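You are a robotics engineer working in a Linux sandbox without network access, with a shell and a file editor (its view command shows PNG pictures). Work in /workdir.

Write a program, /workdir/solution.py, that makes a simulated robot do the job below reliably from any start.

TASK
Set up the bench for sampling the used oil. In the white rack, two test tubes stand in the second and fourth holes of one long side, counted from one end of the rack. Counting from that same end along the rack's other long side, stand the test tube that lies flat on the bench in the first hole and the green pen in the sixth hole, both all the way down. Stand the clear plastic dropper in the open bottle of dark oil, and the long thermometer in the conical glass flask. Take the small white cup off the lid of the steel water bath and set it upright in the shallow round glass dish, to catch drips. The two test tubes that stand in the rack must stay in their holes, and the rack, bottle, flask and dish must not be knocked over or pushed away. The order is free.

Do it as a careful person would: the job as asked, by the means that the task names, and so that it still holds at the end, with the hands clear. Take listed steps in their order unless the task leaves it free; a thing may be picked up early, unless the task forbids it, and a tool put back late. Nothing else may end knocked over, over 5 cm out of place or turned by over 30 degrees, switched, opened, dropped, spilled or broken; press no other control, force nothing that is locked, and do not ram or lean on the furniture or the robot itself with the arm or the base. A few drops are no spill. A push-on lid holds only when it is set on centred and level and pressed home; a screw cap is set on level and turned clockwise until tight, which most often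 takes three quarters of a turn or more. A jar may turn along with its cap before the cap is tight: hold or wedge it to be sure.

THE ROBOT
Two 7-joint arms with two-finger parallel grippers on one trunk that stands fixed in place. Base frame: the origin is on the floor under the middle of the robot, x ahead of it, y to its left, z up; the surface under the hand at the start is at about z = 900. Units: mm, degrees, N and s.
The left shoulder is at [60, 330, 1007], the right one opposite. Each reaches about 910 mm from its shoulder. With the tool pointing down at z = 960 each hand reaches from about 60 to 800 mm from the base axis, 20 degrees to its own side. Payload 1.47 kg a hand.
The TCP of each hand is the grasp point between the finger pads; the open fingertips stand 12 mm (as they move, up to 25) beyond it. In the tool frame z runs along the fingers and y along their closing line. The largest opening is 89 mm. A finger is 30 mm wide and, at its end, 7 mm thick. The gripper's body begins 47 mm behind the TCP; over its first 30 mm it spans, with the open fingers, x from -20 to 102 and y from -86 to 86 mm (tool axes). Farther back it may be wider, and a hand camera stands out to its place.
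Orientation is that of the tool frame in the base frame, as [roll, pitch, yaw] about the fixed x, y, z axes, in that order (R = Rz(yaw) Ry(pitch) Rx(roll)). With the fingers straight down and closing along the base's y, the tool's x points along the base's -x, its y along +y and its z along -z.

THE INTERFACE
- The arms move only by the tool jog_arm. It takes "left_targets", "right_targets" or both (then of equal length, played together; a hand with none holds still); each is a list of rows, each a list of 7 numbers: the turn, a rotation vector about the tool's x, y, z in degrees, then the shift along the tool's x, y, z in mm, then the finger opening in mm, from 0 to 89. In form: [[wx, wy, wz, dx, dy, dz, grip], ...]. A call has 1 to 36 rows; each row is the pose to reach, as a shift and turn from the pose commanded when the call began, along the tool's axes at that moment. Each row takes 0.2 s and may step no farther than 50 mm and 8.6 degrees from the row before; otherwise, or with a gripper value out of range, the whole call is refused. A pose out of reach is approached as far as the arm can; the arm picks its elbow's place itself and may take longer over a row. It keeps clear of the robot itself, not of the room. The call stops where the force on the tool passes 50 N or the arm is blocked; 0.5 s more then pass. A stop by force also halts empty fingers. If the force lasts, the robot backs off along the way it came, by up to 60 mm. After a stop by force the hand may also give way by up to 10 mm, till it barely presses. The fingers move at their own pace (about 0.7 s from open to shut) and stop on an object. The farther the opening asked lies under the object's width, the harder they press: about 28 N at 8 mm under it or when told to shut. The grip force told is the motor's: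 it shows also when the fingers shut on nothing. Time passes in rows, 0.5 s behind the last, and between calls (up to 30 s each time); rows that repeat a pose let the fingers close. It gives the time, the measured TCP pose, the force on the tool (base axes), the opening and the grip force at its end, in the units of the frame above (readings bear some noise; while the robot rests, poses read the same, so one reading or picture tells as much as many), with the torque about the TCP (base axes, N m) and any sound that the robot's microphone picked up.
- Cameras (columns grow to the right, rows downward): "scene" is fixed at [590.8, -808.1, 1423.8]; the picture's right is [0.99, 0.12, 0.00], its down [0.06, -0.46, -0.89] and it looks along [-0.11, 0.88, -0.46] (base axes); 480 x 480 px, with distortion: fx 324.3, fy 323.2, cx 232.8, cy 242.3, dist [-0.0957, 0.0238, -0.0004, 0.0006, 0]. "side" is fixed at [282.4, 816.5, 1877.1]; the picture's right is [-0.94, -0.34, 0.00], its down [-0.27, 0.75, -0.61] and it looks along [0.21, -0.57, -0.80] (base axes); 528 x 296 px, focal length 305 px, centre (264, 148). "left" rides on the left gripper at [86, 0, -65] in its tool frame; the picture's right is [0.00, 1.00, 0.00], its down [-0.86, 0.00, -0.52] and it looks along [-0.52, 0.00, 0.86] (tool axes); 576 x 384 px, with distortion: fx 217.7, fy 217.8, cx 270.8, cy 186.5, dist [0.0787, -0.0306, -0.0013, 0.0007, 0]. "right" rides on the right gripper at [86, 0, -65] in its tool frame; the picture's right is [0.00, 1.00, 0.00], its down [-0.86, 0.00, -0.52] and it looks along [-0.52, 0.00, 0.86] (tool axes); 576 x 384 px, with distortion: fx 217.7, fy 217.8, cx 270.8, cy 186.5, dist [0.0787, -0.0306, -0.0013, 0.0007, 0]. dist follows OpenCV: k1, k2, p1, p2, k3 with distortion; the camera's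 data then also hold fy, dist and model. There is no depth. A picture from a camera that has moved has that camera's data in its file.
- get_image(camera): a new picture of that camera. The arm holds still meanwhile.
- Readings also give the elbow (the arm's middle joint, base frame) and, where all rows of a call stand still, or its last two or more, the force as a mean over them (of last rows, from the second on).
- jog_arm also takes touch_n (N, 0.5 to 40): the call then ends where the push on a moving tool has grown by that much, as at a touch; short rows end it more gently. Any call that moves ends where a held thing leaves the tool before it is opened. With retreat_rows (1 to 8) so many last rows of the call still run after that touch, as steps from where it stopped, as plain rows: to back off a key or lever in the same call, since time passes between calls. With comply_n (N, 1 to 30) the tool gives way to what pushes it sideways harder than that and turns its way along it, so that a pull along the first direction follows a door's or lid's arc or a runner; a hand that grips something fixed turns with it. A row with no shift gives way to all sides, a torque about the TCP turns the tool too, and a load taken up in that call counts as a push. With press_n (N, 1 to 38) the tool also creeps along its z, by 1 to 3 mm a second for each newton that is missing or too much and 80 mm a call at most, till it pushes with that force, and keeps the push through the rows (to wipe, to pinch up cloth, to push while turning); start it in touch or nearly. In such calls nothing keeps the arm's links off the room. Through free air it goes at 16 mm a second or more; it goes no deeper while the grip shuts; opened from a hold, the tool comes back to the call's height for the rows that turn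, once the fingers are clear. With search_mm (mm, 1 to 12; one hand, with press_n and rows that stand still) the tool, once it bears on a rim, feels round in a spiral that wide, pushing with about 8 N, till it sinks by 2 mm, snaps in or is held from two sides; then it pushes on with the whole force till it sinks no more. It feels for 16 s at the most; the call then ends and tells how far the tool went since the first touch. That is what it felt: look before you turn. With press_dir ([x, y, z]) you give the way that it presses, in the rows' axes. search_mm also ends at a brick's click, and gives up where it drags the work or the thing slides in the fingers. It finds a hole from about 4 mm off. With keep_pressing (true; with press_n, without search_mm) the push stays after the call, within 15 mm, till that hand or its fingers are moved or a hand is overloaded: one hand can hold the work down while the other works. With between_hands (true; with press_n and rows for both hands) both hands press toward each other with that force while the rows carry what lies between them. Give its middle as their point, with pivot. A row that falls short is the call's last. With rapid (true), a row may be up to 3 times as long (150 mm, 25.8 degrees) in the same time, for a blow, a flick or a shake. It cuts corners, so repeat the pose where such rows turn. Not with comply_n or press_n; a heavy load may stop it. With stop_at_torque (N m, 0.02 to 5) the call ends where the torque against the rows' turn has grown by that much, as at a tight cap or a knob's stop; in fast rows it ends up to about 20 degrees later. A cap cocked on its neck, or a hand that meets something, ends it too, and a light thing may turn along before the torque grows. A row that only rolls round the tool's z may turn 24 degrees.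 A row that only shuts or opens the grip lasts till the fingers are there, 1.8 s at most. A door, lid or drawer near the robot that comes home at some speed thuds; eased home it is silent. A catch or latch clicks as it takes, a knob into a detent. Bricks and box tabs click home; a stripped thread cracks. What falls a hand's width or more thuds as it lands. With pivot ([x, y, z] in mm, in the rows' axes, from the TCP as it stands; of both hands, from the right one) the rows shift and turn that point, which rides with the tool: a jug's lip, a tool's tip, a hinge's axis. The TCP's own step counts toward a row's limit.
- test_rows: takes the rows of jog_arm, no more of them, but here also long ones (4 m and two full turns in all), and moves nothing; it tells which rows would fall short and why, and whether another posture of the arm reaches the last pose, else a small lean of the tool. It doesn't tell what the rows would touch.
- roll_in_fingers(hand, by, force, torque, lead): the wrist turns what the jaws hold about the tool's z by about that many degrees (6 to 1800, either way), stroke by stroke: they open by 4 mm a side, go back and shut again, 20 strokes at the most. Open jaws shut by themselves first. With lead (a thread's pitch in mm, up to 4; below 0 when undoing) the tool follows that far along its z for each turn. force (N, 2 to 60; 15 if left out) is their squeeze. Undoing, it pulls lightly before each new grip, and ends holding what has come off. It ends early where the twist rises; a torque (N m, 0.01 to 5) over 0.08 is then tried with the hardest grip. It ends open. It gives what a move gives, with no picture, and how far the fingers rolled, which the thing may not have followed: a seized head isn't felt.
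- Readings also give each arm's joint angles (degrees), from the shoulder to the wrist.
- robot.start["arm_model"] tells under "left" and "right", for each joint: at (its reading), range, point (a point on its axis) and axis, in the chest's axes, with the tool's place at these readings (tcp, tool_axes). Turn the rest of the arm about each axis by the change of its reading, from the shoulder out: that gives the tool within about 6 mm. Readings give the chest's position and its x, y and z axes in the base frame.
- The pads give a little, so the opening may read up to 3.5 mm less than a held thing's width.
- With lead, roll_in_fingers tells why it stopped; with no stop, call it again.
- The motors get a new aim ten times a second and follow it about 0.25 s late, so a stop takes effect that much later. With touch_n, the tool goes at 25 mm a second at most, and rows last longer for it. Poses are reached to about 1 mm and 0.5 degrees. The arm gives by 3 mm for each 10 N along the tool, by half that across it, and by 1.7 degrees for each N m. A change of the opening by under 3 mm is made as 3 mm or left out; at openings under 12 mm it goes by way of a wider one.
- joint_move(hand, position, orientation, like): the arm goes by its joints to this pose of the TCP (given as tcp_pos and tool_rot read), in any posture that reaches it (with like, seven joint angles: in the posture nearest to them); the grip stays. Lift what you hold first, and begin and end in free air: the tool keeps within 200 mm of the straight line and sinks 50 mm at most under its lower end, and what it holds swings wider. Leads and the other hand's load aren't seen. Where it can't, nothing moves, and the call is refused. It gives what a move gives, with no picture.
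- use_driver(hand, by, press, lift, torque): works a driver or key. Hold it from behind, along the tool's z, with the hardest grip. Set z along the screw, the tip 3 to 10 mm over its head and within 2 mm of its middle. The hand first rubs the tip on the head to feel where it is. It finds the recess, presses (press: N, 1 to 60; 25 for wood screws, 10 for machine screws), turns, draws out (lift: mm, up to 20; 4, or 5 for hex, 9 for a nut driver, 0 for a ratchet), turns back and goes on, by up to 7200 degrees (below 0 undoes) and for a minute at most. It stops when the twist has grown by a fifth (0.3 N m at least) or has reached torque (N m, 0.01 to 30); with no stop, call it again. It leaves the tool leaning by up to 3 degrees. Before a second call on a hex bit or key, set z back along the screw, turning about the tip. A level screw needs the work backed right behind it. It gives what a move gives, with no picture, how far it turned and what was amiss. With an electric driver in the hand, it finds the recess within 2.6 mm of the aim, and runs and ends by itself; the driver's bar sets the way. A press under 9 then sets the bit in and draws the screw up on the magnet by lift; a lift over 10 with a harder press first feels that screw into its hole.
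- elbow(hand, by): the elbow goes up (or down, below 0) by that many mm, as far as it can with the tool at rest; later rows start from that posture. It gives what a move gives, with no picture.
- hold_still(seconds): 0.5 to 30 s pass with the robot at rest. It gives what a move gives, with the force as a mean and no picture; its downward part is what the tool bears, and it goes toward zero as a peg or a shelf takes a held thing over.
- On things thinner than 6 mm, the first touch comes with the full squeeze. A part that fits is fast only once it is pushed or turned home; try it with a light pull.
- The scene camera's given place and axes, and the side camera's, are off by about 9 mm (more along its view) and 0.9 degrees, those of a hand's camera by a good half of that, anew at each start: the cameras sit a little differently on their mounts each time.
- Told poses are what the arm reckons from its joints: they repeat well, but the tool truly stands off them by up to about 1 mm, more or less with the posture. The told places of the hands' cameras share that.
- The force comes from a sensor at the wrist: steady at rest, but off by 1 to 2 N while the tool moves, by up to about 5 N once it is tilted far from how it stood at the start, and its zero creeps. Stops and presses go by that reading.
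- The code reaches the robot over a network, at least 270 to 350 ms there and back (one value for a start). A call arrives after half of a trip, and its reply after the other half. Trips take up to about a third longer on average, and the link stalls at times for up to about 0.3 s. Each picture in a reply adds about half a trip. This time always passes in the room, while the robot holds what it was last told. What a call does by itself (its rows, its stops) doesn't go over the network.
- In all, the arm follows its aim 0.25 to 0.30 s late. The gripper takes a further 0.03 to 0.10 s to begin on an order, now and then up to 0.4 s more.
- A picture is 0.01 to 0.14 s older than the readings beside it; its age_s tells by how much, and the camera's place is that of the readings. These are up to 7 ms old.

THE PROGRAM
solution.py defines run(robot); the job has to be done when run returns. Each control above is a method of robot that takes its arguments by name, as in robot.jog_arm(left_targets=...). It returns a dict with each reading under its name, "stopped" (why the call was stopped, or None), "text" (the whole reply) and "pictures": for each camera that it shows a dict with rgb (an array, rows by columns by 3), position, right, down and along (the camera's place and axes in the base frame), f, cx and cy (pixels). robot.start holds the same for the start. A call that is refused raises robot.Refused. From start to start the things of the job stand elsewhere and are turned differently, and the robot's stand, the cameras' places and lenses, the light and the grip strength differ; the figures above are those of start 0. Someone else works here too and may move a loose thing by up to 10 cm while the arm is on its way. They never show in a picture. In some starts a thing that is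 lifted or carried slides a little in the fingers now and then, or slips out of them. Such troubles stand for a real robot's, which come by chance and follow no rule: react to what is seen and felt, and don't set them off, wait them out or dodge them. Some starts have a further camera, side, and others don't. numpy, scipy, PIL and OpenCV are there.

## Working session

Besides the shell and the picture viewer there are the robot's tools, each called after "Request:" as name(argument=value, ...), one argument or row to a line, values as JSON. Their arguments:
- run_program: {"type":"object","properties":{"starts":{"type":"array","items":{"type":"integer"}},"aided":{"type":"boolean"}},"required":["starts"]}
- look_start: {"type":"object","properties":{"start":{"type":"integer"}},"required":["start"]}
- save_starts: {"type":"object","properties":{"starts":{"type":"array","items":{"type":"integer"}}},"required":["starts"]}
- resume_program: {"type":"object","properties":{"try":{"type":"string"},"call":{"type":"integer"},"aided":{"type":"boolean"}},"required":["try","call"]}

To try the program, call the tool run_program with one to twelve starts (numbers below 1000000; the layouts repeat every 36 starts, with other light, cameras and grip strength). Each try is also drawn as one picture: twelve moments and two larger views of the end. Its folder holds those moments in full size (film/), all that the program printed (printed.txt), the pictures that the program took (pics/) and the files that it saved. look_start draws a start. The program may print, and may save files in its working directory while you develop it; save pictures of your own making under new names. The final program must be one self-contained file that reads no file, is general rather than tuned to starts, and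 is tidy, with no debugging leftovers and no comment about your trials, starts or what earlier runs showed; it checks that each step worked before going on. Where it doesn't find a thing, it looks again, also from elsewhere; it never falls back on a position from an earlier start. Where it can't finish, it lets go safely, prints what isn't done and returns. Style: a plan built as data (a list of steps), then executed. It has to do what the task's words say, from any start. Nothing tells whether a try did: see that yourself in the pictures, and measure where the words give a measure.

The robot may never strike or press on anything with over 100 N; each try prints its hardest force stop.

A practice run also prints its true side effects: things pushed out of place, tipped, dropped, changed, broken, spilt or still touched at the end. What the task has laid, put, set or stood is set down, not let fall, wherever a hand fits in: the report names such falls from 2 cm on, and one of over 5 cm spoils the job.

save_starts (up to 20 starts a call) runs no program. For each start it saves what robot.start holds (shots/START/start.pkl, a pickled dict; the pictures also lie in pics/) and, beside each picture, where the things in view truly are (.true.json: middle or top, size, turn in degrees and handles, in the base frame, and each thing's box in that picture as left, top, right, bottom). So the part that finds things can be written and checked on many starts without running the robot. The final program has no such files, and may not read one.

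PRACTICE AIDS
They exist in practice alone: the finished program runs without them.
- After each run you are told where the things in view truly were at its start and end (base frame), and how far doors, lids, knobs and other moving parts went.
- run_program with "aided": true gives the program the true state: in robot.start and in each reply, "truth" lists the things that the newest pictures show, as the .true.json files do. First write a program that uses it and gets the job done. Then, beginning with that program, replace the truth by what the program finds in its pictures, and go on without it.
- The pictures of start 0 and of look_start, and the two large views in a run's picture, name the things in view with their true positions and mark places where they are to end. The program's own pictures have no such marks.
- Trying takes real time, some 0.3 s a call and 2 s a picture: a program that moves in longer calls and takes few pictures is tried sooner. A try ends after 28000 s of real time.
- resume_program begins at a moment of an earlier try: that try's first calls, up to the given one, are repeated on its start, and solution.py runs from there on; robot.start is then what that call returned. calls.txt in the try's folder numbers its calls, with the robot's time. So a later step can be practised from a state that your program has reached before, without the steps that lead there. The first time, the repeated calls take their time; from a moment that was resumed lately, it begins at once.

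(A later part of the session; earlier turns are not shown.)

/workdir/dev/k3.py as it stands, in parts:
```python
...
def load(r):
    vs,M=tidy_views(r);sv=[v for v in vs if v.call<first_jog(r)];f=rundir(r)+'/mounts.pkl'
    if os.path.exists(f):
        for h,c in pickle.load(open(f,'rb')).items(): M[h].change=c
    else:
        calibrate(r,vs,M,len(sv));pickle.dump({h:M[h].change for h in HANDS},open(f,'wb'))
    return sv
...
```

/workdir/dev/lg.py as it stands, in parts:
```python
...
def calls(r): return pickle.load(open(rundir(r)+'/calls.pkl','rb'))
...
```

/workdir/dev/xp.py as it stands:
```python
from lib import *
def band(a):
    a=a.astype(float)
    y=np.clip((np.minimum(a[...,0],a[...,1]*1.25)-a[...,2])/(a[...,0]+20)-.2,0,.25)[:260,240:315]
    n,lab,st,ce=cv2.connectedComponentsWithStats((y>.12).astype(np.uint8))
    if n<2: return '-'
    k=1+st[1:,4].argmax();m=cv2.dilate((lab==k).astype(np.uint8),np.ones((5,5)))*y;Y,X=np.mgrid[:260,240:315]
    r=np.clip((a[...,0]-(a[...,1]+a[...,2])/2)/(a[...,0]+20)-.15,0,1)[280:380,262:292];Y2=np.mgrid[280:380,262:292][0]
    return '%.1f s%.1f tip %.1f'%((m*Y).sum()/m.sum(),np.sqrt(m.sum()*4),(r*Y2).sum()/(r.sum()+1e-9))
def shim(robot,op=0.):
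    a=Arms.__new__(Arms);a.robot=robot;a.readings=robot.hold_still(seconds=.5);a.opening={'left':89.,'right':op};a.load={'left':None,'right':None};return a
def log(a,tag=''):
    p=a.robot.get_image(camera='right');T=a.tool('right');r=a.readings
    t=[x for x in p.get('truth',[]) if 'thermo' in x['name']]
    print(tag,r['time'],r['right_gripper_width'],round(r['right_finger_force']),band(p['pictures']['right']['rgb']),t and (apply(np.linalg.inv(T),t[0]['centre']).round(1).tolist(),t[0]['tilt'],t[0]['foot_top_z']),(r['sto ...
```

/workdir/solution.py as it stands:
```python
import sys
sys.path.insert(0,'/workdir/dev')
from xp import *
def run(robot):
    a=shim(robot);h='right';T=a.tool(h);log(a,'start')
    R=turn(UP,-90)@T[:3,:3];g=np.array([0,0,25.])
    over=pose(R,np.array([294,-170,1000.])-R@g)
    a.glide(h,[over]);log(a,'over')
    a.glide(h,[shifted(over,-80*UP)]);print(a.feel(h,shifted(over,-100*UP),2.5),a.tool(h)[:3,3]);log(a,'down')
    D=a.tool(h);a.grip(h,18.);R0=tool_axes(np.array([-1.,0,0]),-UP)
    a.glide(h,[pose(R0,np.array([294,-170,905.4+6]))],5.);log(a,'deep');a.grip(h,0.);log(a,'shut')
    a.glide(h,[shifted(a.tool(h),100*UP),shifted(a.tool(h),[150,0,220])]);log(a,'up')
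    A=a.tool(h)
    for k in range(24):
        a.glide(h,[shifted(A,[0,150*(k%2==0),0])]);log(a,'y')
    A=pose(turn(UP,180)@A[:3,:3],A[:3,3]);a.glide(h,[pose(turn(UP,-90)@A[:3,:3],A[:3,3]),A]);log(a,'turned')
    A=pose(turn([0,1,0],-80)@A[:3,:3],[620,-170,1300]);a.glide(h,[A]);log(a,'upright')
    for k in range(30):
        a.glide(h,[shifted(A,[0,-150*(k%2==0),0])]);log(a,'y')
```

```bash
cd /workdir; cp dev/bak/solution_v6.py solution.py; for n in flask bottle; do echo $n; grep -h "over $n" runs/01[6-9]*/notes.txt runs/02*/notes.txt | awk '{printf "%s/%s ", $6,$7}'; echo; done; grep -h "stands flask" runs/01[6-9]*/notes.txt runs/02*/notes.txt | awk '{printf "%s/%s/%s ", $6,$7,$8}'; echo; grep -h "left to go thermometer" runs/01[6-9]*/notes.txt runs/02*/notes.txt | awk '{printf "%s/%s ", $8,$9}'; echo; grep -h "grasp thermometer" runs/01[6-9]*/notes.txt runs/02*/notes.txt | awk '{print $8,$9,$10}' | sort | uniq -c; cat parts/p82_rings.py; cat dev/cal.py
```

```text
flask
0.20/0.20 0.17/0.17 0.23/0.23 0.00/0.00 0.00/0.00 0.00/0.03 0.13/0.16 0.19/0.19 0.11/0.11 0.14/0.19 0.26/0.26 0.18/0.18 0.15/0.15 0.52/0.52 0.63/0.63 0.52/0.52 0.52/0.52 0.16/0.16 0.45/0.45 0.00/0.01 0.51/0.51 0.46/0.46 0.56/0.56 0.12/0.12 0.30/0.30 0.15/0.15 0.56/0.56 0.52/0.52 0.51/0.51 0.19/0.19 0.48/0.48 0.50/0.50 0.00/0.03 0.55/0.55 0.58/0.58 0.53/0.53 0.21/0.21 0.50/0.50 0.48/0.48 0.00/0.00 0.50/0.50 0.62/0.62 0.51/0.51 0.00/0.00 0.51/0.51 0.52/0.52 0.53/0.53 0.49/0.49 0.00/0.00 0.55/0.55 0.59/0.59 0.57/0.57 0.00/0.00 0.52/0.52 0.46/0.46 0.49/0.49 0.18/0.18 0.54/0.54 0.53/0.53 0.54/0.54 0.50/0.50 0.48/0.48 0.18/0.18 0.47/0.47 0.54/0.54 0.49/0.49 0.48/0.48 0.00/0.00 0.45/0.45 0.43/0.43 0.45/0.45 0.00/0.00 0.49/0.49 0.46/0.46 0.00/0.00 0.48/0.48 0.55/0.55 0.00/0.03 0.18/0.18 0.58/0.58 0.51/0.51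 0.49/0.49 0.12/0.14 0.49/0.49 0.42/0.42 0.47/0.47 0.16/0.16 0.50/0.50 0.52/0.52 0.19/0.19 0.36/0.36 0.37/0.37 0.00/0.01 0.52/0.52 0.00/0.00 0.30/0.31 0.16/0.31 
bottle
0.00/0.00 0.00/0.00 0.00/0.03 0.10/0.10 0.00/0.00 0.00/0.01 0.00/0.00 0.00/0.00 0.11/0.11 0.00/0.00 0.00/0.00 0.00/0.08 0.00/0.00 0.10/0.10 0.58/0.58 0.00/0.00 0.62/0.62 0.17/0.17 -1.0/0.14 0.64/0.64 0.68/0.68 0.00/0.00 -1.0/0.22 0.58/0.58 0.52/0.52 0.58/0.58 0.51/0.51 0.68/0.68 0.67/0.67 0.00/0.03 -1.0/0.10 0.67/0.67 0.68/0.68 0.00/0.12 -1.0/0.13 0.37/0.37 0.13/0.17 0.54/0.54 0.64/0.64 0.14/0.14 -1.0/0.20 -1.0/0.30 0.66/0.66 0.67/0.67 0.00/0.01 -1.0/0.08 0.60/0.60 0.67/0.67 0.00/0.01 0.58/0.58 0.52/0.52 0.52/0.52 0.00/0.00 -1.0/0.15 0.53/0.53 0.62/0.62 0.00/0.06 -1.0/0.31 -1.0/0.29 0.67/0.67 0.00/0.00 -1.0/0.11 0.48/0.48 0.49/0.49 0.50/0.50 0.00/0.04 -1.0/0.10 0.66/0.66 0.00/0.00 -1.0/0.10 0.43/0.43 0.48/0.48 0.08/0.08 -1.0/0.17 0.58/0.58 0.00/0.01 -1.0/0.15 0.45/0.45 0.00/0.00 0.51/0.51 0.69/0.69 0.10/0.14 0.47/0.47 0.00/0.00 0.55/0.55 0.56/0.56 0.00/0.00 -1.0/0.10 0.46/0.46 0.46/0.46 0.08/0.09 -1.0/0.12 0.53/0.53 0.00/0.02 -1.0/0.11 0.52/0.52 0.49/0.49 0.12/0.12 0.67/0.67 0.68/0.68 0.00/0.00 -1.0/0.21 0.68/0.68 0.49/0.49 0.00/0.01 -1.0/0.08 -1.0/0.10 
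e0.2/0.53/1.0 e1.8/0.44/4.3 e1.5/0.48/0.44 e0.9/0.50/0.91 e2.3/0.38/2.2 e1.8/0.46/1.8 e2.0/0.55/3.4 e1.2/0.53/2.1 e1.0/0.50/2.6 e1.9/0.45/1.9 e0.5/0.47/1.2 e0.9/0.46/1.4 e2.0/0.54/2.6 e1.3/0.54/2.2 e2.4/0.53/3.4 e2.2/0.45/0.41 e5.3/0.43/4.7 e2.3/0.35/2.4 e1.5/0.46/1.3 e0.3/0.49/1.1 e3.4/0.58/1.7 e0.4/0.53/0.88 e2.3/0.56/2.2 e2.1/0.53/1.1 e1.6/0.56/0.32 e1.0/0.51/2.2 e1.1/0.50/0.57 e1.8/0.47/0.63 e1.8/0.40/0.59 e1.7/0.49/1.6 e2.8/0.53/3.0 e1.0/0.52/0.46 e1.6/0.49/1.5 e0.8/0.43/0.21 e2.6/0.47/1.9 e1.9/0.27/2.7 e0.6/0.37/0.35 e2.0/0.35/0.76 
0.00/0.54 0.00/0.84 0.00/1.5 0.00/0.00 0.00/2.7 0.00/0.38 0.00/5.7 0.00/0.61 0.00/1.4 0.00/0.14 0.00/0.14 0.00/-2.7 0.00/1.8 0.00/0.50 0.00/-1.2 0.00/-1.3 0.00/0.84 0.00/-0.20 0.00/2.0 0.00/2.1 0.00/0.50 0.00/1.3 0.00/143.6 9.0/2.6 0.00/-0.96 0.00/-0.16 0.00/0.50 0.00/2.7 0.00/-0.20 0.00/-1.6 0.00/-1.6 0.00/-0.66 0.00/0.04 0.00/2.5 0.00/-0.40 0.00/2.6 0.00/-0.09 
     16 None  
      2 g175 p0 
      1 g195 p-10 
      8 g195 p0 
     27 g195 p12 
      7 g195 p24 
      3 g220 p12 
      5 g255 p0 
      1 g255 p24 
# ---------------------------------------------------------------- finding round things by their rims

@dataclass(frozen=True)
class Ring:
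    z: float
    radius: float
    beside: float       # how far to each side of the line the ground is sampled
    contrast: float     # by how much the line is typically darker than that


RINGS = {
    'bottle': (Ring(1015.0, 18.0, 5.0, 0.35),),
    'flask': (Ring(1041.0, 16.7, 2.6, 0.07), Ring(1043.0, 18.0, 5.5, 0.07)),
    'dish': (Ring(912.0, 42.5, 4.5, 0.05),),
    'cup on the lid': (Ring(1207.0, 13.5, 3.0, -0.12),),
    'cup': (Ring(923.0, 13.5, 3.0, -0.06),),
    'standing tube': (Ring(1053.0, 8.3, 2.4, 0.07),),
}


def ridge(middle, one, other, contrast):
    """From -1 to 1: how clearly the middle is lower than both of its sides (higher, if contrast is below 0)."""
    step = np.abs((one - other) / contrast)
    return np.tanh(((one + other) / 2 - middle) / contrast - np.maximum(0.25 * step, 0.6 * step - 0.7))


def ring_map(patch, view, ring, screens=()):
    """How much each place of the patch looks like the middle of the ring, and how much the view counts there."""
    light, cover = patch.lay(view, 'light', screens)
    light = blur(light, max(0.6, 0.2 * ring.beside / patch.step))
    worth = cover * view.worth(patch.points, min(0.9 * ring.beside + 0.8, 4.5))
    ahead = patch.ahead
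    outward = circle(24)[0]
    lines = [ridge(light, ahead(light, ring.beside * out), ahead(light, -ring.beside * out), ring.contrast)
             for out in outward[:12]]
    score = weight = 0.0
    for k, out in enumerate(outward):
        line = np.maximum(lines[k % 12], -0.4) - 0.7 * np.maximum(lines[(k + 6) % 12], 0)
        score, weight = score + ahead(line * worth, ring.radius * out), weight + ahead(worth, ring.radius * out)
    return score / 24, weight / 24


def fused(maps, step):
    """The weighted mean of several views' scores, which may disagree about a place by a few mm."""
    slack = cv2.getStructuringElement(cv2.MORPH_ELLIPSE, (2 * int(4 / step) + 1,) * 2)
    total = sum((0.75 * cv2.dilate(score, slack) + 0.25 * score) * weight for score, weight in maps)
    return total / (sum(weight ** 2 for _, weight in maps) + 0.15)


def search_ring(views, name, centre, size, yaw=0.0, screens=(), allowed=None):
    """The likeliest middle of a thing's rim within a patch about the centre, and its score."""
    step, found = 1.0 if np.max(size) < 320 else 2.0, []
    for ring in RINGS[name]:
        border = ring.radius + ring.beside + 2 * step
        patch = Patch(np.r_[centre[:2], ring.z], np.add(size, 2 * border), step, yaw)
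        score = fused([ring_map(patch, view, ring, screens) for view in views], step)
        if allowed is not None:
            score = np.where(allowed(patch.points), score, -1)
        found.append(patch.highest(score, border))
    return max(found, key=lambda f: f[1])


def find_standing_tubes(views, frame):
    """The rack with its holes counted from the end by the standing tubes, and by how much that reading leads."""
    rims = [search_ring(views, 'standing tube', hole, 22) for hole in apply(frame, HOLES)]
    readings = []
    for end, side in product((1, -1), (1, -1)):
        pair = [rims[6 * (side > 0) + (k - 1 if end > 0 else 6 - k)] for k in (2, 4)]
        rack = Rack(frame @ pose(np.diag([end, end, 1]), 0), side * end)
        readings.append((pair[0][1] + pair[1][1], rack))
    readings.sort(key=lambda reading: -reading[0])
    return readings[0][1], readings[0][0] - readings[1][0]
from lg import *
def startno(r): return int(rundir(r).split('start')[-1])
def first_truth(r): return true_places(LAY[startno(r)%36])
def is_survey(v): return v.hand and (v.call==0 or 'survey' in v.tag or 'find_rack' in v.tag)
def calibrated(r):
    vs,M=mkviews(r);P=first_truth(r);f=rundir(r)+'/mounts.pkl'
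    if os.path.exists(f):
        for h,c in pickle.load(open(f,'rb')).items(): M[h].change=c
        return vs,M
    for v in vs[:4]:
        if v.hand and v.call==0: fit_mount_to_fingers(v)
    for v in vs: v.layers={}
    w=Worker.__new__(Worker);w.rack_visit=0;fr=P['rack'].frame
    for v in vs:
        if is_survey(v) and v.worth(fr[:3,3],2.8)>.6: w.sight_rack(v,fr)
    refit_mounts([M[h] for h in HANDS])
    for v in vs: v.layers={}
    pickle.dump({h:M[h].change for h in HANDS},open(f,'wb'))
    return vs,M
R10=[f'10.{s}' for s in range(200,208)];R9=['8','9.100','9.115','9.130','9.159']
R11=['11.300','11.301','11.302','11.305'];R12=['12.385','12.386','12.392','12.362','12.381','12.387']
R13=['13.428','13.423','13.411','13.412','13.401','13.404']
R16=[f'16.{s}' for s in (432,439,450,454,455,435,436,438)]
```

```bash
cd /workdir; cat > dev/k16.py <<'E'
import pickle,glob,numpy as np
for f in sorted(glob.glob('/workdir/runs/021*/calls.pkl'))[:8]:
    C=pickle.load(open(f,'rb'));out=[]
    for i,(n,k,res,tr,_) in enumerate(C):
        if n!='jog_arm': continue
        key=[x for x in k if x.endswith('targets')][0];h=key[:-8];rows=k[key]
        if len(rows)==3 and rows[-1][6]==0 and rows[0][6]>0 and 'touch_n' in C[i-1][1]:
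            p=C[i-1][2];q=C[i-2][2]
            out.append('dz%+.1f F%.1f>%.1f w%.1f'%(res[h+'_tcp_pos'][2]-p[h+'_tcp_pos'][2],p[h+'_wrist_force'][2]-q[h+'_wrist_force'][2],res[h+'_wrist_force'][2]-q[h+'_wrist_force'][2],res[h+'_gripper_width']))
    print(' | '.join(out))
print(p['text'][:600])
E
python dev/k16.py; grep -h " grip " runs/021*/notes.txt | grep -v cup | awk '{printf "%s ", $(NF-1)}'; cat dev/dr.sh; sed -n 1,200p dev/dry.py; grep -n "def standing_likeness" -A32 parts/p83_rods.py
```

```text
dz+0.8 F0.4>-0.3 w16.0 | dz+1.0 F0.7>-0.1 w12.8 | dz+0.5 F0.6>0.9 w12.8 | dz+0.9 F0.3>0.2 w10.8
dz+0.9 F0.3>-0.1 w16.0 | dz+1.0 F0.7>0.2 w12.0 | dz+1.0 F0.6>-0.1 w10.1 | dz+0.9 F0.2>0.1 w12.9 | dz+1.1 F0.4>-0.2 w10.9
dz+1.0 F0.3>-0.2 w16.0 | dz+0.8 F1.2>0.4 w11.9 | dz+0.7 F0.2>0.2 w7.1 | dz+1.1 F0.7>1.2 w12.9 | dz+1.0 F0.4>-0.3 w10.9
dz+0.7 F0.4>-0.4 w15.8 | dz+0.6 F0.8>1.5 w11.9 | dz+1.0 F0.9>0.4 w9.9 | dz+0.8 F0.7>0.0 w12.9 | dz+0.8 F1.0>0.2 w10.9
dz+0.9 F1.1>0.4 w15.9 | dz+0.9 F0.4>0.0 w9.7 | dz+0.8 F0.6>0.2 w11.9 | dz+1.2 F0.4>-0.3 w12.7 | dz+1.1 F0.6>1.9 w10.8
dz+0.9 F0.6>0.1 w13.9 | dz+1.1 F0.8>0.3 w16.1 | dz+0.9 F0.8>0.1 w12.4 | dz+0.9 F1.1>0.7 w12.8 | dz+1.1 F0.4>0.0 w10.8
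dz+1.0 F0.2>0.1 w16.1 | dz+0.9 F0.4>-0.3 w12.4 | dz+1.4 F0.4>0.0 w12.7 | dz+1.4 F0.5>0.5 w10.8
dz+1.3 F0.2>0.4 w16.0 | dz+1.1 F0.4>-0.3 w11.2 | dz+1.1 F0.3>-0.3 w12.7 | dz+1.1 F0.4>-0.3 w12.7 | dz+0.8 F0.4>-0.1 w10.8
time: 500.8
left_tcp_pos: [129.5, 450.7, 1291.5]
left_tool_rot: [-175.1, -0.1, -30.0]
left_wrist_force: [0.0, 0.0, 0.4]
left_moment: [-0.01, -0.01, 0.0]
left_gripper_width: 43.9
left_finger_force: 0.1
left_joint angles: [-55.4, -45.0, -1.1, 95.0, -1.3, 125.2, -87.0]
left_elbow: [-37.1, 191.1, 1251.0]
right_tcp_pos: [392.0, 55.2, 927.4]
right_tool_rot: [-180.0, 12.0, 97.6]
right_wrist_force: [-0.4, -0.4, 0.3]
right_moment: [0.01, -0.03, 0.0]
right_gripper_width: 30.8
right_finger_force: 0.0
right_joint angles: [-69.5, -36.0, 108.4, 101.4, 24.8, 74.6, -65.4]
right_elbow: [41.9, -137.8, 1233.9]
r
-1.5 -1.4 -1.2 -1.2 -1.4 -1.4 -1.3 -1.2 -1.3 -1.9 -1.4 -1.2 -1.5 -1.4 -1.5 -1.6 -1.9 -1.3 -1.8 -1.6 -1.3 -1.5 -1.5 -1.3 -1.7 -1.8 -1.3 -1.5 -1.1 -1.7 -1.1 -1.6 -2.1 -1.6 -1.7 -1.5 -1.5 -1.3 -1.5 -1.2 -1.2 -1.3 -1.5 -1.1 -1.4 -0.97 -1.1 -1.4 -1.2 -1.2 -1.1 -1.4 -1.1 -1.1 -1.1 export OMP_NUM_THREADS=1; (timeout 570 python dry.py "$1" > o1.txt 2>&1 &  timeout 570 python dry.py "$2" > o2.txt 2>&1; wait); cat o1.txt o2.txt | sed 's/ in calls 0//; s/test tube/tube/g; s/thermometer/ther/g; s/dropper/drop/g; s/grasp //g' | tr '\n' '|' | sed 's/==/\n/g'
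# kinematic stand-in for the robot, with the truth for eyes, to check the planning
import re
from aid import *
import aid
class Dry:
    class Refused(Exception): pass
    def __init__(s,n):
        s.start=pickle.load(open(f'/workdir/shots/{n}/start.pkl','rb'));s.start['truth']=LAY[n];s.q={h:np.array(s.start[h+'_joint angles']) for h in HANDS};s.w={h:89 for h in HANDS};s.t=0;s.last={}
    def rd(s,st=None):
        r={'time':round(s.t),'stopped':st}
        for h in HANDS:
            T=link_frames(h,s.q[h])[7]
            with warnings.catch_warnings():
                warnings.simplefilter('ignore');e=Rotation.from_matrix(T[:3,:3]).as_euler('xyz',degrees=True)
            r.update({h+'_tcp_pos':T[:3,3],h+'_tool_rot':e,h+'_joint angles':s.q[h],h+'_gripper_width':s.w[h],h+'_wrist_force':[0,0,0]})
        return r
    def hold_still(s,seconds): return s.rd()
    def get_image(s,camera): return {'pictures':{camera:s.start['pictures'][camera]}}
    def joint_move(s,hand,position,orientation,like): s.t+=1.3+np.abs(s.q[hand]-like).max()/45;s.q[hand]=np.array(like);return s.rd()
    def jog_arm(s,touch_n=None,**k):
        (key,rows),=k.items();h=key.split('_')[0];T=link_frames(h,s.q[h])[7];rows=np.array(rows)
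        if touch_n and len(rows)>2: rows=rows[:-(1 if not(W[0].hold and W[0].hold.rod and len(rows)>20) else 7)]
        tr,ok=follow(h,[s.q[h]],[T@pose(Rotation.from_rotvec(r[:3],degrees=True).as_matrix(),r[3:6]) for r in rows]);s.q[h]=tr[0,-1];s.t+=.8+.2*len(rows)
        if not ok[0]: lib.note('follow not ok',str(s.q[h].round()))
        g=rows[-1,6];s.w[h]=29 if g==24 else g if g>12 else 13;return s.rd()
K={}
def search(s,name,views,centre=None,size=None):
    p=s.bench.places.get(name,K[name])
    if name=='cup' and centre is not None and np.linalg.norm((centre-p)[:2])>np.max(size)/2+5: return centre,0.,1.
    sees=max(float(v.worth(middle_of(name,p),3.6)*(v.sees(middle_of(name,p)))) for v in views)
    return p,.8*(sees>.3),1.
Worker.search=search
Worker.sight=lambda s,n,v,z:(s.bench.places[n],.8)
Worker.seen_lying=lambda s,v,n:s.bench.places[n]
Worker.sight_rack=lambda s,v,f:True
lib.search_ring=lambda *a:(None,.8);lib.standing_likeness=lambda *a:.8
lib.fit_mount_to_fingers=lambda v:None;lib.refit_mounts=lambda m:{}
lib.search_rack=lambda *a:(K['rack'].frame,.8);lib.find_standing_tubes=lambda *a:(K['rack'],.8)
lib.find_bench=lambda *a:K['room']
def quick(s):
    s.bench.unseen=[];s.bench.places.update({k:v for k,v in K.items() if k not in('room','cup')})
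if __name__=='__main__':
  os.makedirs(f'/tmp/dry{os.getpid()}',exist_ok=True);os.chdir(f'/tmp/dry{os.getpid()}')
  if 'q' in os.environ.get('M',''): Worker.get_bearings=quick
  if 'c' in os.environ.get('M',''): lib.PLAN[:]=[p for p in lib.PLAN if p.thing=='cup']
  for n in eval(sys.argv[1]):
    if n==11: continue
    K.clear();K.update(true_places(LAY[n]),room=room_of(n))
    aid.start_no=lambda:n;print('==',n,flush=True);run(Dry(n))
    print(' '.join('['+' '.join(x.split()[3:])+']' for x in NOTES if re.search(os.environ.get('G','grasp|shift|cup (l|r|N)|follow'),x)),NOTES[-1].split()[1:3],flush=True)
191:def standing_likeness(view, name, into, mouth, floor):
192-    """How much the view shows the rod standing in this mouth, whichever way it leans."""
193-    play = {'rack': (4.0, 5.0), 'bottle': (9.0, 24.0), 'flask': (10.0, 34.0)}[into]  # at the mouth and at the floor
194-    ways = np.concatenate([share * circle(count)[0] for share, count in ((0, 1), (0.35, 10), (0.7, 20), (1.0, 32))])
195-    shifts = np.array([[x, y, 0] for x in (-2.5, 0, 2.5) for y in (-2.5, 0, 2.5)])
196-    feet = (np.r_[mouth[:2], floor] - play[1] * ways + shifts[:, None]).reshape(-1, 3)
197-    axes = np.tile(unit(sum(play) * ways + (mouth[2] - floor) * UP), (len(shifts), 1))
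198-    score, cover = likeness(view, LOOKS[name], feet, axes, lambda points: points[..., 2] < mouth[2] + 2)
199-    return float((score / (cover + 0.1)).max())
```

```bash
cd /workdir; ls parts dev; wc -l parts/*; cmp solution.py dev/bak/solution_v6.py && echo same
```

```text
dev:
__pycache__
a.png
aid.py
b.png
b1.png
b2.png
bak
build.py
c.png
c1.py
c2.py
c3.py
c4.py
c5.py
c6.py
cal.py
cl.py
col.py
d1.py
d2.py
dr.sh
dry.py
dv.py
e1.py
e2.py
e3.py
e4.py
e5.py
e6.py
e7.py
e8.py
ed.py
ends.py
ex.py
exp.py
fixlog.py
h1.py
hv.py
k0.py
k1.py
k10.py
k11.py
k12.py
k13.py
k14.py
k15.py
k16.py
k2.py
k3.py
k4.py
k5.py
k6.py
k7.py
k8.py
k9.py
layouts.pkl
lg.py
lib.py
m0.pkl
m1.py
m2.py
m3.pkl
m3.py
mont.py
mv.py
nt.sh
o1.txt
o2.txt
o9.py
old_work.txt
pv.py
r0.py
r1.py
r2.py
r3.py
r4.py
r4h.py
r5.py
r6.py
r7.py
ring.npy
s1.py
s2.py
s3.py
s4.py
s5.py
s6.py
s7.py
s8.py
sh.py
stub.txt
stub_cup.txt
stub_drop.txt
stub_push.txt
sv.py
t1.py
t10.py
t11.py
t12.py
t13.py
t14.py
t15.py
t16.py
t17.py
t18.py
t2.py
t3.py
t4.py
t5.py
t6.py
t7.py
t8.py
t9.py
tab.py
tab2.py
truthy.py
tv.py
u1.py
u10.py
u11.py
u12.py
u2.py
u3.py
u4.py
u5.py
u6.py
u7.py
u8.py
u9.py
unused.py
vw.py
w1.py
w2.py
w3.py
w4.py
w5.py
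w6.py
w7.py
w8.py
w9.py
x1.py
x2.py
x3.py
x4.py
x5.py
x6.py
x7.py
x8.py
xp.py
y1.py
y2.py
y3.py
y4.py
z1.py
z2.py
z3.py
z4.py
z5.py
z6.py
z7.py

parts:
p0_head.py
p1_kin.py
p2_space.py
p3_view.py
p4_calib.py
p5_things.py
p6_ways.py
p7_arms.py
p81_bench.py
p82_rings.py
p83_rods.py
p91_move.py
p92_find.py
p93_work.py
    19 parts/p0_head.py
   148 parts/p1_kin.py
   256 parts/p2_space.py
   244 parts/p3_view.py
   122 parts/p4_calib.py
   179 parts/p5_things.py
   270 parts/p6_ways.py
   130 parts/p7_arms.py
    73 parts/p81_bench.py
    72 parts/p82_rings.py
   199 parts/p83_rods.py
    53 parts/p91_move.py
   271 parts/p92_find.py
   433 parts/p93_work.py
  2469 total
same
```

```bash
cd /workdir; cat parts/p6_ways*
```

```text
# ---------------------------------------------------------------- ways for the hand: (cost, corners, details)

TIP = fingertip(20.0)
FINGER_HALF_WIDTH = 15.0
TIP_ROOM = 0.8
RIM_ROOM = 3.0  # fingers that open inside a mouth would take the vessel along
HOVERS = ((0, 165, 0), (2, 165, 45), (3, 120, 0), (5, 120, 60), (8, 165, 110))  # cost, height, way toward the shoulder
CARRY_Z = 1082.0  # the lowest part of a carried thing stays above this, over all that stands on the bench


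def clear_ways(ways, solids, opening, least, ample=25.0, load=None):
    """The ways on which the hand keeps clear of the solids, with a tight pass added to their cost."""
    spheres = hand_spheres(opening) if load is None else np.concatenate([hand_spheres(opening), load])
    kept = []
    for cost, corners, *rest in ways:
        if gap(placed(np.array(corners), spheres), solids).min() > least:
            room = gap(placed(np.array(along(corners, 12.0)), spheres), solids).min()
            if room > least:
                kept.append((cost + 0.8 * max(ample - room, 0.0), corners, *rest))
    return kept


@dataclass(frozen=True)
class Grasp:
    """How a lying rod is taken: where, leaning how far toward its upper end and to its side, and the camera's side."""
    grip: float
    pitch: float = 0.0
    camera_at_foot: bool = False
    roll: float = 0.0

    def opening(self, name):
        return 2 * RODS[name].radius + (12.0 if self.roll else 20.0)

    def tool(self, rod, opening):
        """The pose at which the fingers, at this opening, stand astride the rod just clear of the bench."""
        flat = unit(rod.axis * [1, 1, 0])
        c, s = np.cos(np.radians(self.pitch)), np.sin(np.radians(self.pitch))
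        z, x = -c * UP - s * flat, c * flat - s * UP
        rotation = turn(flat, self.roll) @ tool_axes(-x if self.camera_at_foot else x, z)
        down = turn(flat, self.roll) @ -UP
        tips = rod.at(self.grip)
        lowest = tips[2] - abs(rotation[2, 0]) * FINGER_HALF_WIDTH - abs(rotation[2, 1]) * (opening / 2 + 6)
        return pose(rotation, tips + down * (BENCH_Z + TIP_ROOM - lowest) / down[2] - TIP * rotation[:, 2])

    def held(self, name, rod):
        """The rod in the tool frame, once gripped."""
        return rod.moved(np.linalg.inv(self.tool(rod, 2 * RODS[name].radius + 4)))


def lying(name, middle, direction):
    kind, axis = RODS[name], heading(float(direction))
    return Rod(np.r_[middle[:2], BENCH_Z + kind.height] - axis * kind.length / 2, axis)


def standing_grasps(name):
    """Grasps from which a rod can be stood up, with their costs, the cheapest first."""
    kind = RODS[name]
    grasps = [(2.0 * k + abs(pitch) / 4 + (pitch < 0) * 3, Grasp(grip, pitch, pitch > 35))
              for k, grip in enumerate(kind.grips) for pitch in kind.pitches]
    if name == 'thermometer':
        grasps += [(6.0 + k, Grasp(grip, 0, True)) for k, grip in enumerate(kind.grips[2:])]
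    return sorted(grasps, key=lambda g: g[0])


def shifting_grasps(name):
    """Grasps that serve to lay a rod down elsewhere."""
    kind = RODS[name]
    parts = (0.85, 0.72, 0.5, 0.35, 0.95) if name == 'dropper' else (0.5, 0.3, 0.7, 0.16, 0.84, 0.07, 0.93)
    pitches = (0, 18, -18, 40, -40, 58, -58)
    rolls = {'test tube': (0, 10, -10), 'pen': (0, 6, -6), 'dropper': (0, 7, -7), 'thermometer': (0, 6, -6)}[name]
    grasps = [(3.0 * k ** 0.5 + abs(pitch) / 4 + abs(roll), Grasp(part * kind.length, pitch, side, roll))
              for k, part in enumerate(parts) for pitch in pitches for roll in rolls for side in (False, True)]
    return sorted(grasps, key=lambda g: g[0])


def release_opening(name):
    return 2 * RODS[name].radius + (30.0 if name == 'thermometer' else 11.0)


def grasp_ways(bench, hand, name, rod, grasp):
    """Ways down to a lying rod."""
    opening = grasp.opening(name)
    tool = grasp.tool(rod, opening)
    solids = bench.solids((name, 'bench'))
    if (gap(placed(tool[None], BODY_SPHERES), bench.furniture['bench']) < 8
            or gap(placed(tool[None], hand_spheres(opening)), solids) < 3):
        return []
    inward = unit((SHOULDER[hand] - tool[:3, 3]) * [1, 1, 0])
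    low = shifted(tool, 30 * UP)
    ways = [(cost, [shifted(tool, rise * UP + pull * inward), low, tool], grasp) for cost, rise, pull in HOVERS]
    load = rod_spheres(name, grasp.held(name, rod))
    least = min(gap(rod_spheres(name, rod), solids) - 2, 0.0)  # it may be lying against something
    ways = [way for way in ways if gap(placed(np.array(along(way[1][:2])), load), solids).min() > least]
    return clear_ways(ways, solids, opening, 3.0, 15.0)


def free_spots(bench, name):
    """Places to lay a rod down, well on the bench and clear of all else, with their costs, the cheapest first."""
    kind, solids = RODS[name], bench.solids((name, 'bench'))
    now, yaw = bench.places.get(name), bearing(bench.frame[:3, 0])
    spots = [lying(name, apply(bench.frame, [x, y, 0]), yaw + direction)
             for x, y, direction in product(range(360, 661, 50), range(-420, 421, 60), range(0, 360, 30))]
    lines = np.array([spot.at(np.linspace(0, kind.length, 9)) for spot in spots])
    room = gap(np.concatenate([lines, np.full(lines.shape[:2] + (1,), kind.radius)], 2), solids)
    inland = bench.local(lines)[..., 0].min(1) - BENCH_EDGE
    cost = 0.1 * np.maximum(70 - room, 0) + 0.15 * np.maximum(90 - inland, 0)
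    if now is not None:
        cost += np.linalg.norm(lines[:, 4] - now.at(kind.length / 2), axis=1) / 70
    return [(cost[i], spots[i]) for i in np.argsort(cost) if room[i] > 22 and inland[i] > 35]


def upright(held, azimuth, lean=0.0):
    """The tool's rotation that stands a held rod up, the fingers toward the azimuth, and the rod's direction."""
    ahead = heading(float(azimuth))
    axis = UP * np.cos(np.radians(lean)) - ahead * np.sin(np.radians(lean))
    ahead = unit(ahead - axis * (ahead @ axis))
    fingers = unit(UP - held.axis * held.axis[2])
    return tool_axes(axis, ahead) @ tool_axes(held.axis, fingers).T, axis


def insertion(bench, name, into, held, azimuth, lean):
    """The tool's poses above the mouth, as far down as rod and rim allow, and drawn back.

    Also gives how far the rod is left to fall; below zero, how much lower the fingers could go."""
    mouth, floor = bench.mouth(name, into)
    rotation, axis = upright(held, azimuth, lean)
    above, down = (pose(rotation, mouth + axis * (z - mouth[2]) / axis[2] - rotation @ held.foot)
                   for z in (CARRY_Z, floor))
    corners = apply(down, [[x, 0, TIP] for x in (-FINGER_HALF_WIDTH, FINGER_HALF_WIDTH)])
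    fall = mouth[2] + RIM_ROOM - corners[:, 2].min()
    down = shifted(down, max(fall, 0.0) * axis)
    away = unit(heading(float(azimuth)) * [1, 1, 0] + UP * min(rotation[2, 2], 0.0))
    return above, down, shifted(down, -RODS[name].back * away), fall


def insertion_ways(bench, hand, name, into, held):
    mouth = bench.mouth(name, into)[0]
    straight = bearing(mouth - SHOULDER[hand])
    ways = []
    for lean in (0.0, 10.0) if into == 'flask' else (0.0,):
        for off in (*range(-108, -40, 12), *range(-42, 43, 6), *range(48, 109, 12)):
            above, down, back, fall = insertion(bench, name, into, held, straight + off, lean)
            if fall < 12:
                corners = [above, down, back, shifted(back, 60 * UP)]
                ways.append((abs(off) / 25 + lean / 2 + max(fall, 0.0) / 2, corners, (straight + off, lean)))
    load, solids = rod_spheres(name, held), bench.solids((name,))
    ways = [way for way in ways if gap(placed(way[1][1][None], BODY_SPHERES), solids) > 4
            and gap(placed(way[1][0][None], load), solids) > 10]
    return clear_ways(ways, bench.solids((name, into)), release_opening(name), 1.0, 20.0)


CUP_OPENING = 44.0


@dataclass(frozen=True)
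class CupGrasp:
    """How the cup is taken."""
    tilt: float                             # how far the fingers lean
    from_edge: float = FINGER_HALF_WIDTH    # how far its lip lies from the pads' lower edge
    from_tip: float = 10.0                  # and from their tips
    drift: float = 0.0                      # how far the hand moves ahead for each mm that it rises

    @property
    def firm(self):
        return self.from_edge == FINGER_HALF_WIDTH

    def held(self):
        """The middle of the cup's rim, in the tool frame."""
        return np.array([self.from_edge - FINGER_HALF_WIDTH, 0.0, TIP - self.from_tip])

    def tool(self, rim, azimuth, height=0.0):
        """The pose with the pads at the cup's rim or that high above it, the fingers leaning toward the azimuth."""
        c, s, ahead = np.cos(np.radians(self.tilt)), np.sin(np.radians(self.tilt)), heading(float(azimuth))
        rotation = tool_axes(c * ahead + s * UP, s * ahead - c * UP)
        return pose(rotation, rim + height * (UP + self.drift * ahead) - rotation @ self.held())


# Grasps by the pads' corners serve where no firm one does: at the end of the reach, or close behind the lid's handle.
CUP_GRASPS = (
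    [CupGrasp(tilt) for tilt in (0, 15, 30, -15, 45, -30, 58)],
    [CupGrasp(tilt, 5.0, 7.0) for tilt in (20, 30, 38, 45, 52)]
    + [CupGrasp(tilt, 5.0, 3.0, -0.4) for tilt in (58, 62, 64, 66, 67, 68)],
    [CupGrasp(tilt, 0.0, 6.0, 0.25) for tilt in (15, 20, 25, 30, 35, 40, 46)],
)


def cup_ways(bench, rim, grasp):
    """Ways down to the cup's place."""
    ways, floor = [], ('bath',) if on_lid(rim) else ('bench', 'dish')
    cost = abs(grasp.tilt) / 8 + 8 * (grasp.tilt < 0) + 1.5 * max(grasp.tilt - 60, 0)
    for azimuth in range(0, 360, 15 if grasp.firm else 3):
        down, lifted = grasp.tool(rim, azimuth), grasp.tool(rim, azimuth, 48.0)
        away = shifted(lifted, max(CARRY_Z - rim[2] - 20, 20) * UP - 30 * down[:3, 2])
        ways.append((cost, [away, lifted, down], azimuth))
    ground, cup = bench.furniture[floor[0]], np.array([[*grasp.held(), CUP_RADIUS - 3]])
    ways = [way for way in ways if gap(placed(way[1][2][None], hand_spheres(CUP_OPENING)), ground) > 0]
    least = 3.0 if grasp.firm else -2.5 if grasp.tilt > 60 and on_lid(rim) else 1.0
    return clear_ways(ways, bench.solids(('cup', *floor)), CUP_OPENING, least, 15.0, cup)


def push_ways(bench, rim):
    """For a cup under the lid's handle, ways down before it; with each, the pose to which shut fingers can push it."""
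    x, y, _ = bench.local(rim)
    gate, ahead, ways = np.clip(y, *HANDLE_GATE), bench.frame[:3, 0], []
    if on_lid(rim) and abs(x - HANDLE_X) < 24 and abs(y - gate) < 24:
        for tilt, roll in product((50, 44), (-90, 90)):
            rotation = CupGrasp(tilt).tool(rim, bearing(ahead))[:3, :3] @ turn(UP, roll)
            start, end = (pose(rotation, apply(bench.frame, [tips, gate, LID_Z + 7.5]) - TIP * rotation[:, 2])
                          for tips in (min(x, HANDLE_X) - 30, HANDLE_X + 8))
            ways.append((50 - tilt, [shifted(start, 50 * UP - 20 * ahead), start], end))
    return clear_ways(ways, bench.solids(('cup', 'bath')), 0.0, 3.0, 15.0)


def view_pose(mount, target, distance, azimuth, lean, aside=0.0):
    """The tool's pose for a look at the target toward the azimuth, leaning that far from straight down.

    The target shows a little above the picture's middle, and so many degrees to the side of it."""
    sight = heading(float(azimuth)) * np.sin(np.radians(lean)) - UP * np.cos(np.radians(lean))
    right = heading(azimuth - 90.0)
    axes = np.stack([right, np.cross(sight, right), sight], 1) @ turn([1, 0, 0], -6.0) @ turn([0, 1, 0], aside)
    return pose(axes, target - distance * sight) @ np.linalg.inv(mount.matrix())


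def view_ways(bench, mount, hand, target, distance, opening=89.0, load=None, unlike=(), without=(), least_lean=0):
    """Poses for a look at the target, as steep and as near as may be, and not from where the eyes in unlike were."""
    solids = bench.solids()
    screens = bench.solids(without)
    straight = bearing(target - SHOULDER[hand])
    ways = []
    for farther, lean, off, aside in product((0, 50, 120), (0, 15, 30, 45, 58), range(-150, 181, 30),
                                             (0,) if load is None else (-22, 22)):
        tool = view_pose(mount, target, distance + farther, straight + off, lean, aside)
        eye = apply(tool, mount.matrix()[:3, 3])
        cost = farther / 9 + ((lean - least_lean) / 12) ** 2 + abs(off) / 45 + max(least_lean - lean, 0)
        cost += sum(max(0.0, 28 - 0.2 * np.linalg.norm(eye - other)) for other in unlike)
        ways.append((cost, [tool], eye))
    spheres = hand_spheres(opening) if load is None else np.concatenate([hand_spheres(opening), load])
    room = gap(placed(np.array([way[1][0] for way in ways]), spheres), solids)
    lines = np.linspace(target, [way[2] for way in ways], 14)[2:].swapaxes(0, 1)
    hidden = gap(np.concatenate([lines, np.full(lines.shape[:2] + (1,), 8.0)], 2), screens) < 0
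    return [(cost + 0.4 * max(45 - r, 0), *rest) for (cost, *rest), r, h in zip(ways, room, hidden) if r > 22 and not h]


def survey_points(bench):
    """Points all over the free bench, at the level of what lies there and at that of the rims."""
    points = apply(bench.frame, list(product(range(335, 990, 45), range(-540, 640, 45), (905, 1041))))
    room = gap(np.c_[points, np.zeros(len(points))][:, None], bench.screens(()))
    reach = np.min([np.linalg.norm(points - shoulder, axis=1) for shoulder in SHOULDER.values()], 0)
    behind = (bench.local(points)[:, :2] > [900, 300]).all(1)
    return points[(room > 25) & (reach < 950) & ~behind]


def coverage(view, points, screens):
    return view.worth(points, 3.0) * view.sees(points) * ~view.screened(points, screens)


def survey_ways(bench, view, points):
    """Poses from which a hand's camera, like that of this view, could look over the bench, with what each covers."""
    yaw, solids, screens = bearing(bench.frame[:3, 0]), bench.solids(), bench.screens(())
    tools = np.array([view_pose(view.mount, apply(bench.frame, [x, y, BENCH_Z]), distance, yaw + azimuth, lean)
                      for x, y in product(range(380, 981, 150), range(-380, 521, 150))
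                      for distance, lean in ((330, 0), (390, 0), (360, 25), (440, 25), (500, 45))
                      for azimuth in range(0, 360, 45)])
    reach = np.linalg.norm(tools[:, :3, 3] - 250 * tools[:, :3, 2] - SHOULDER[view.hand], axis=1)
    usable = (reach < 700) & (gap(placed(tools, hand_spheres(89.0)), solids) > 35)
    imagined = copy(view)
    ways = []
    for imagined.tool in tools[usable]:
        ways.append((imagined.tool, coverage(imagined, points, screens)))
    return ways
```

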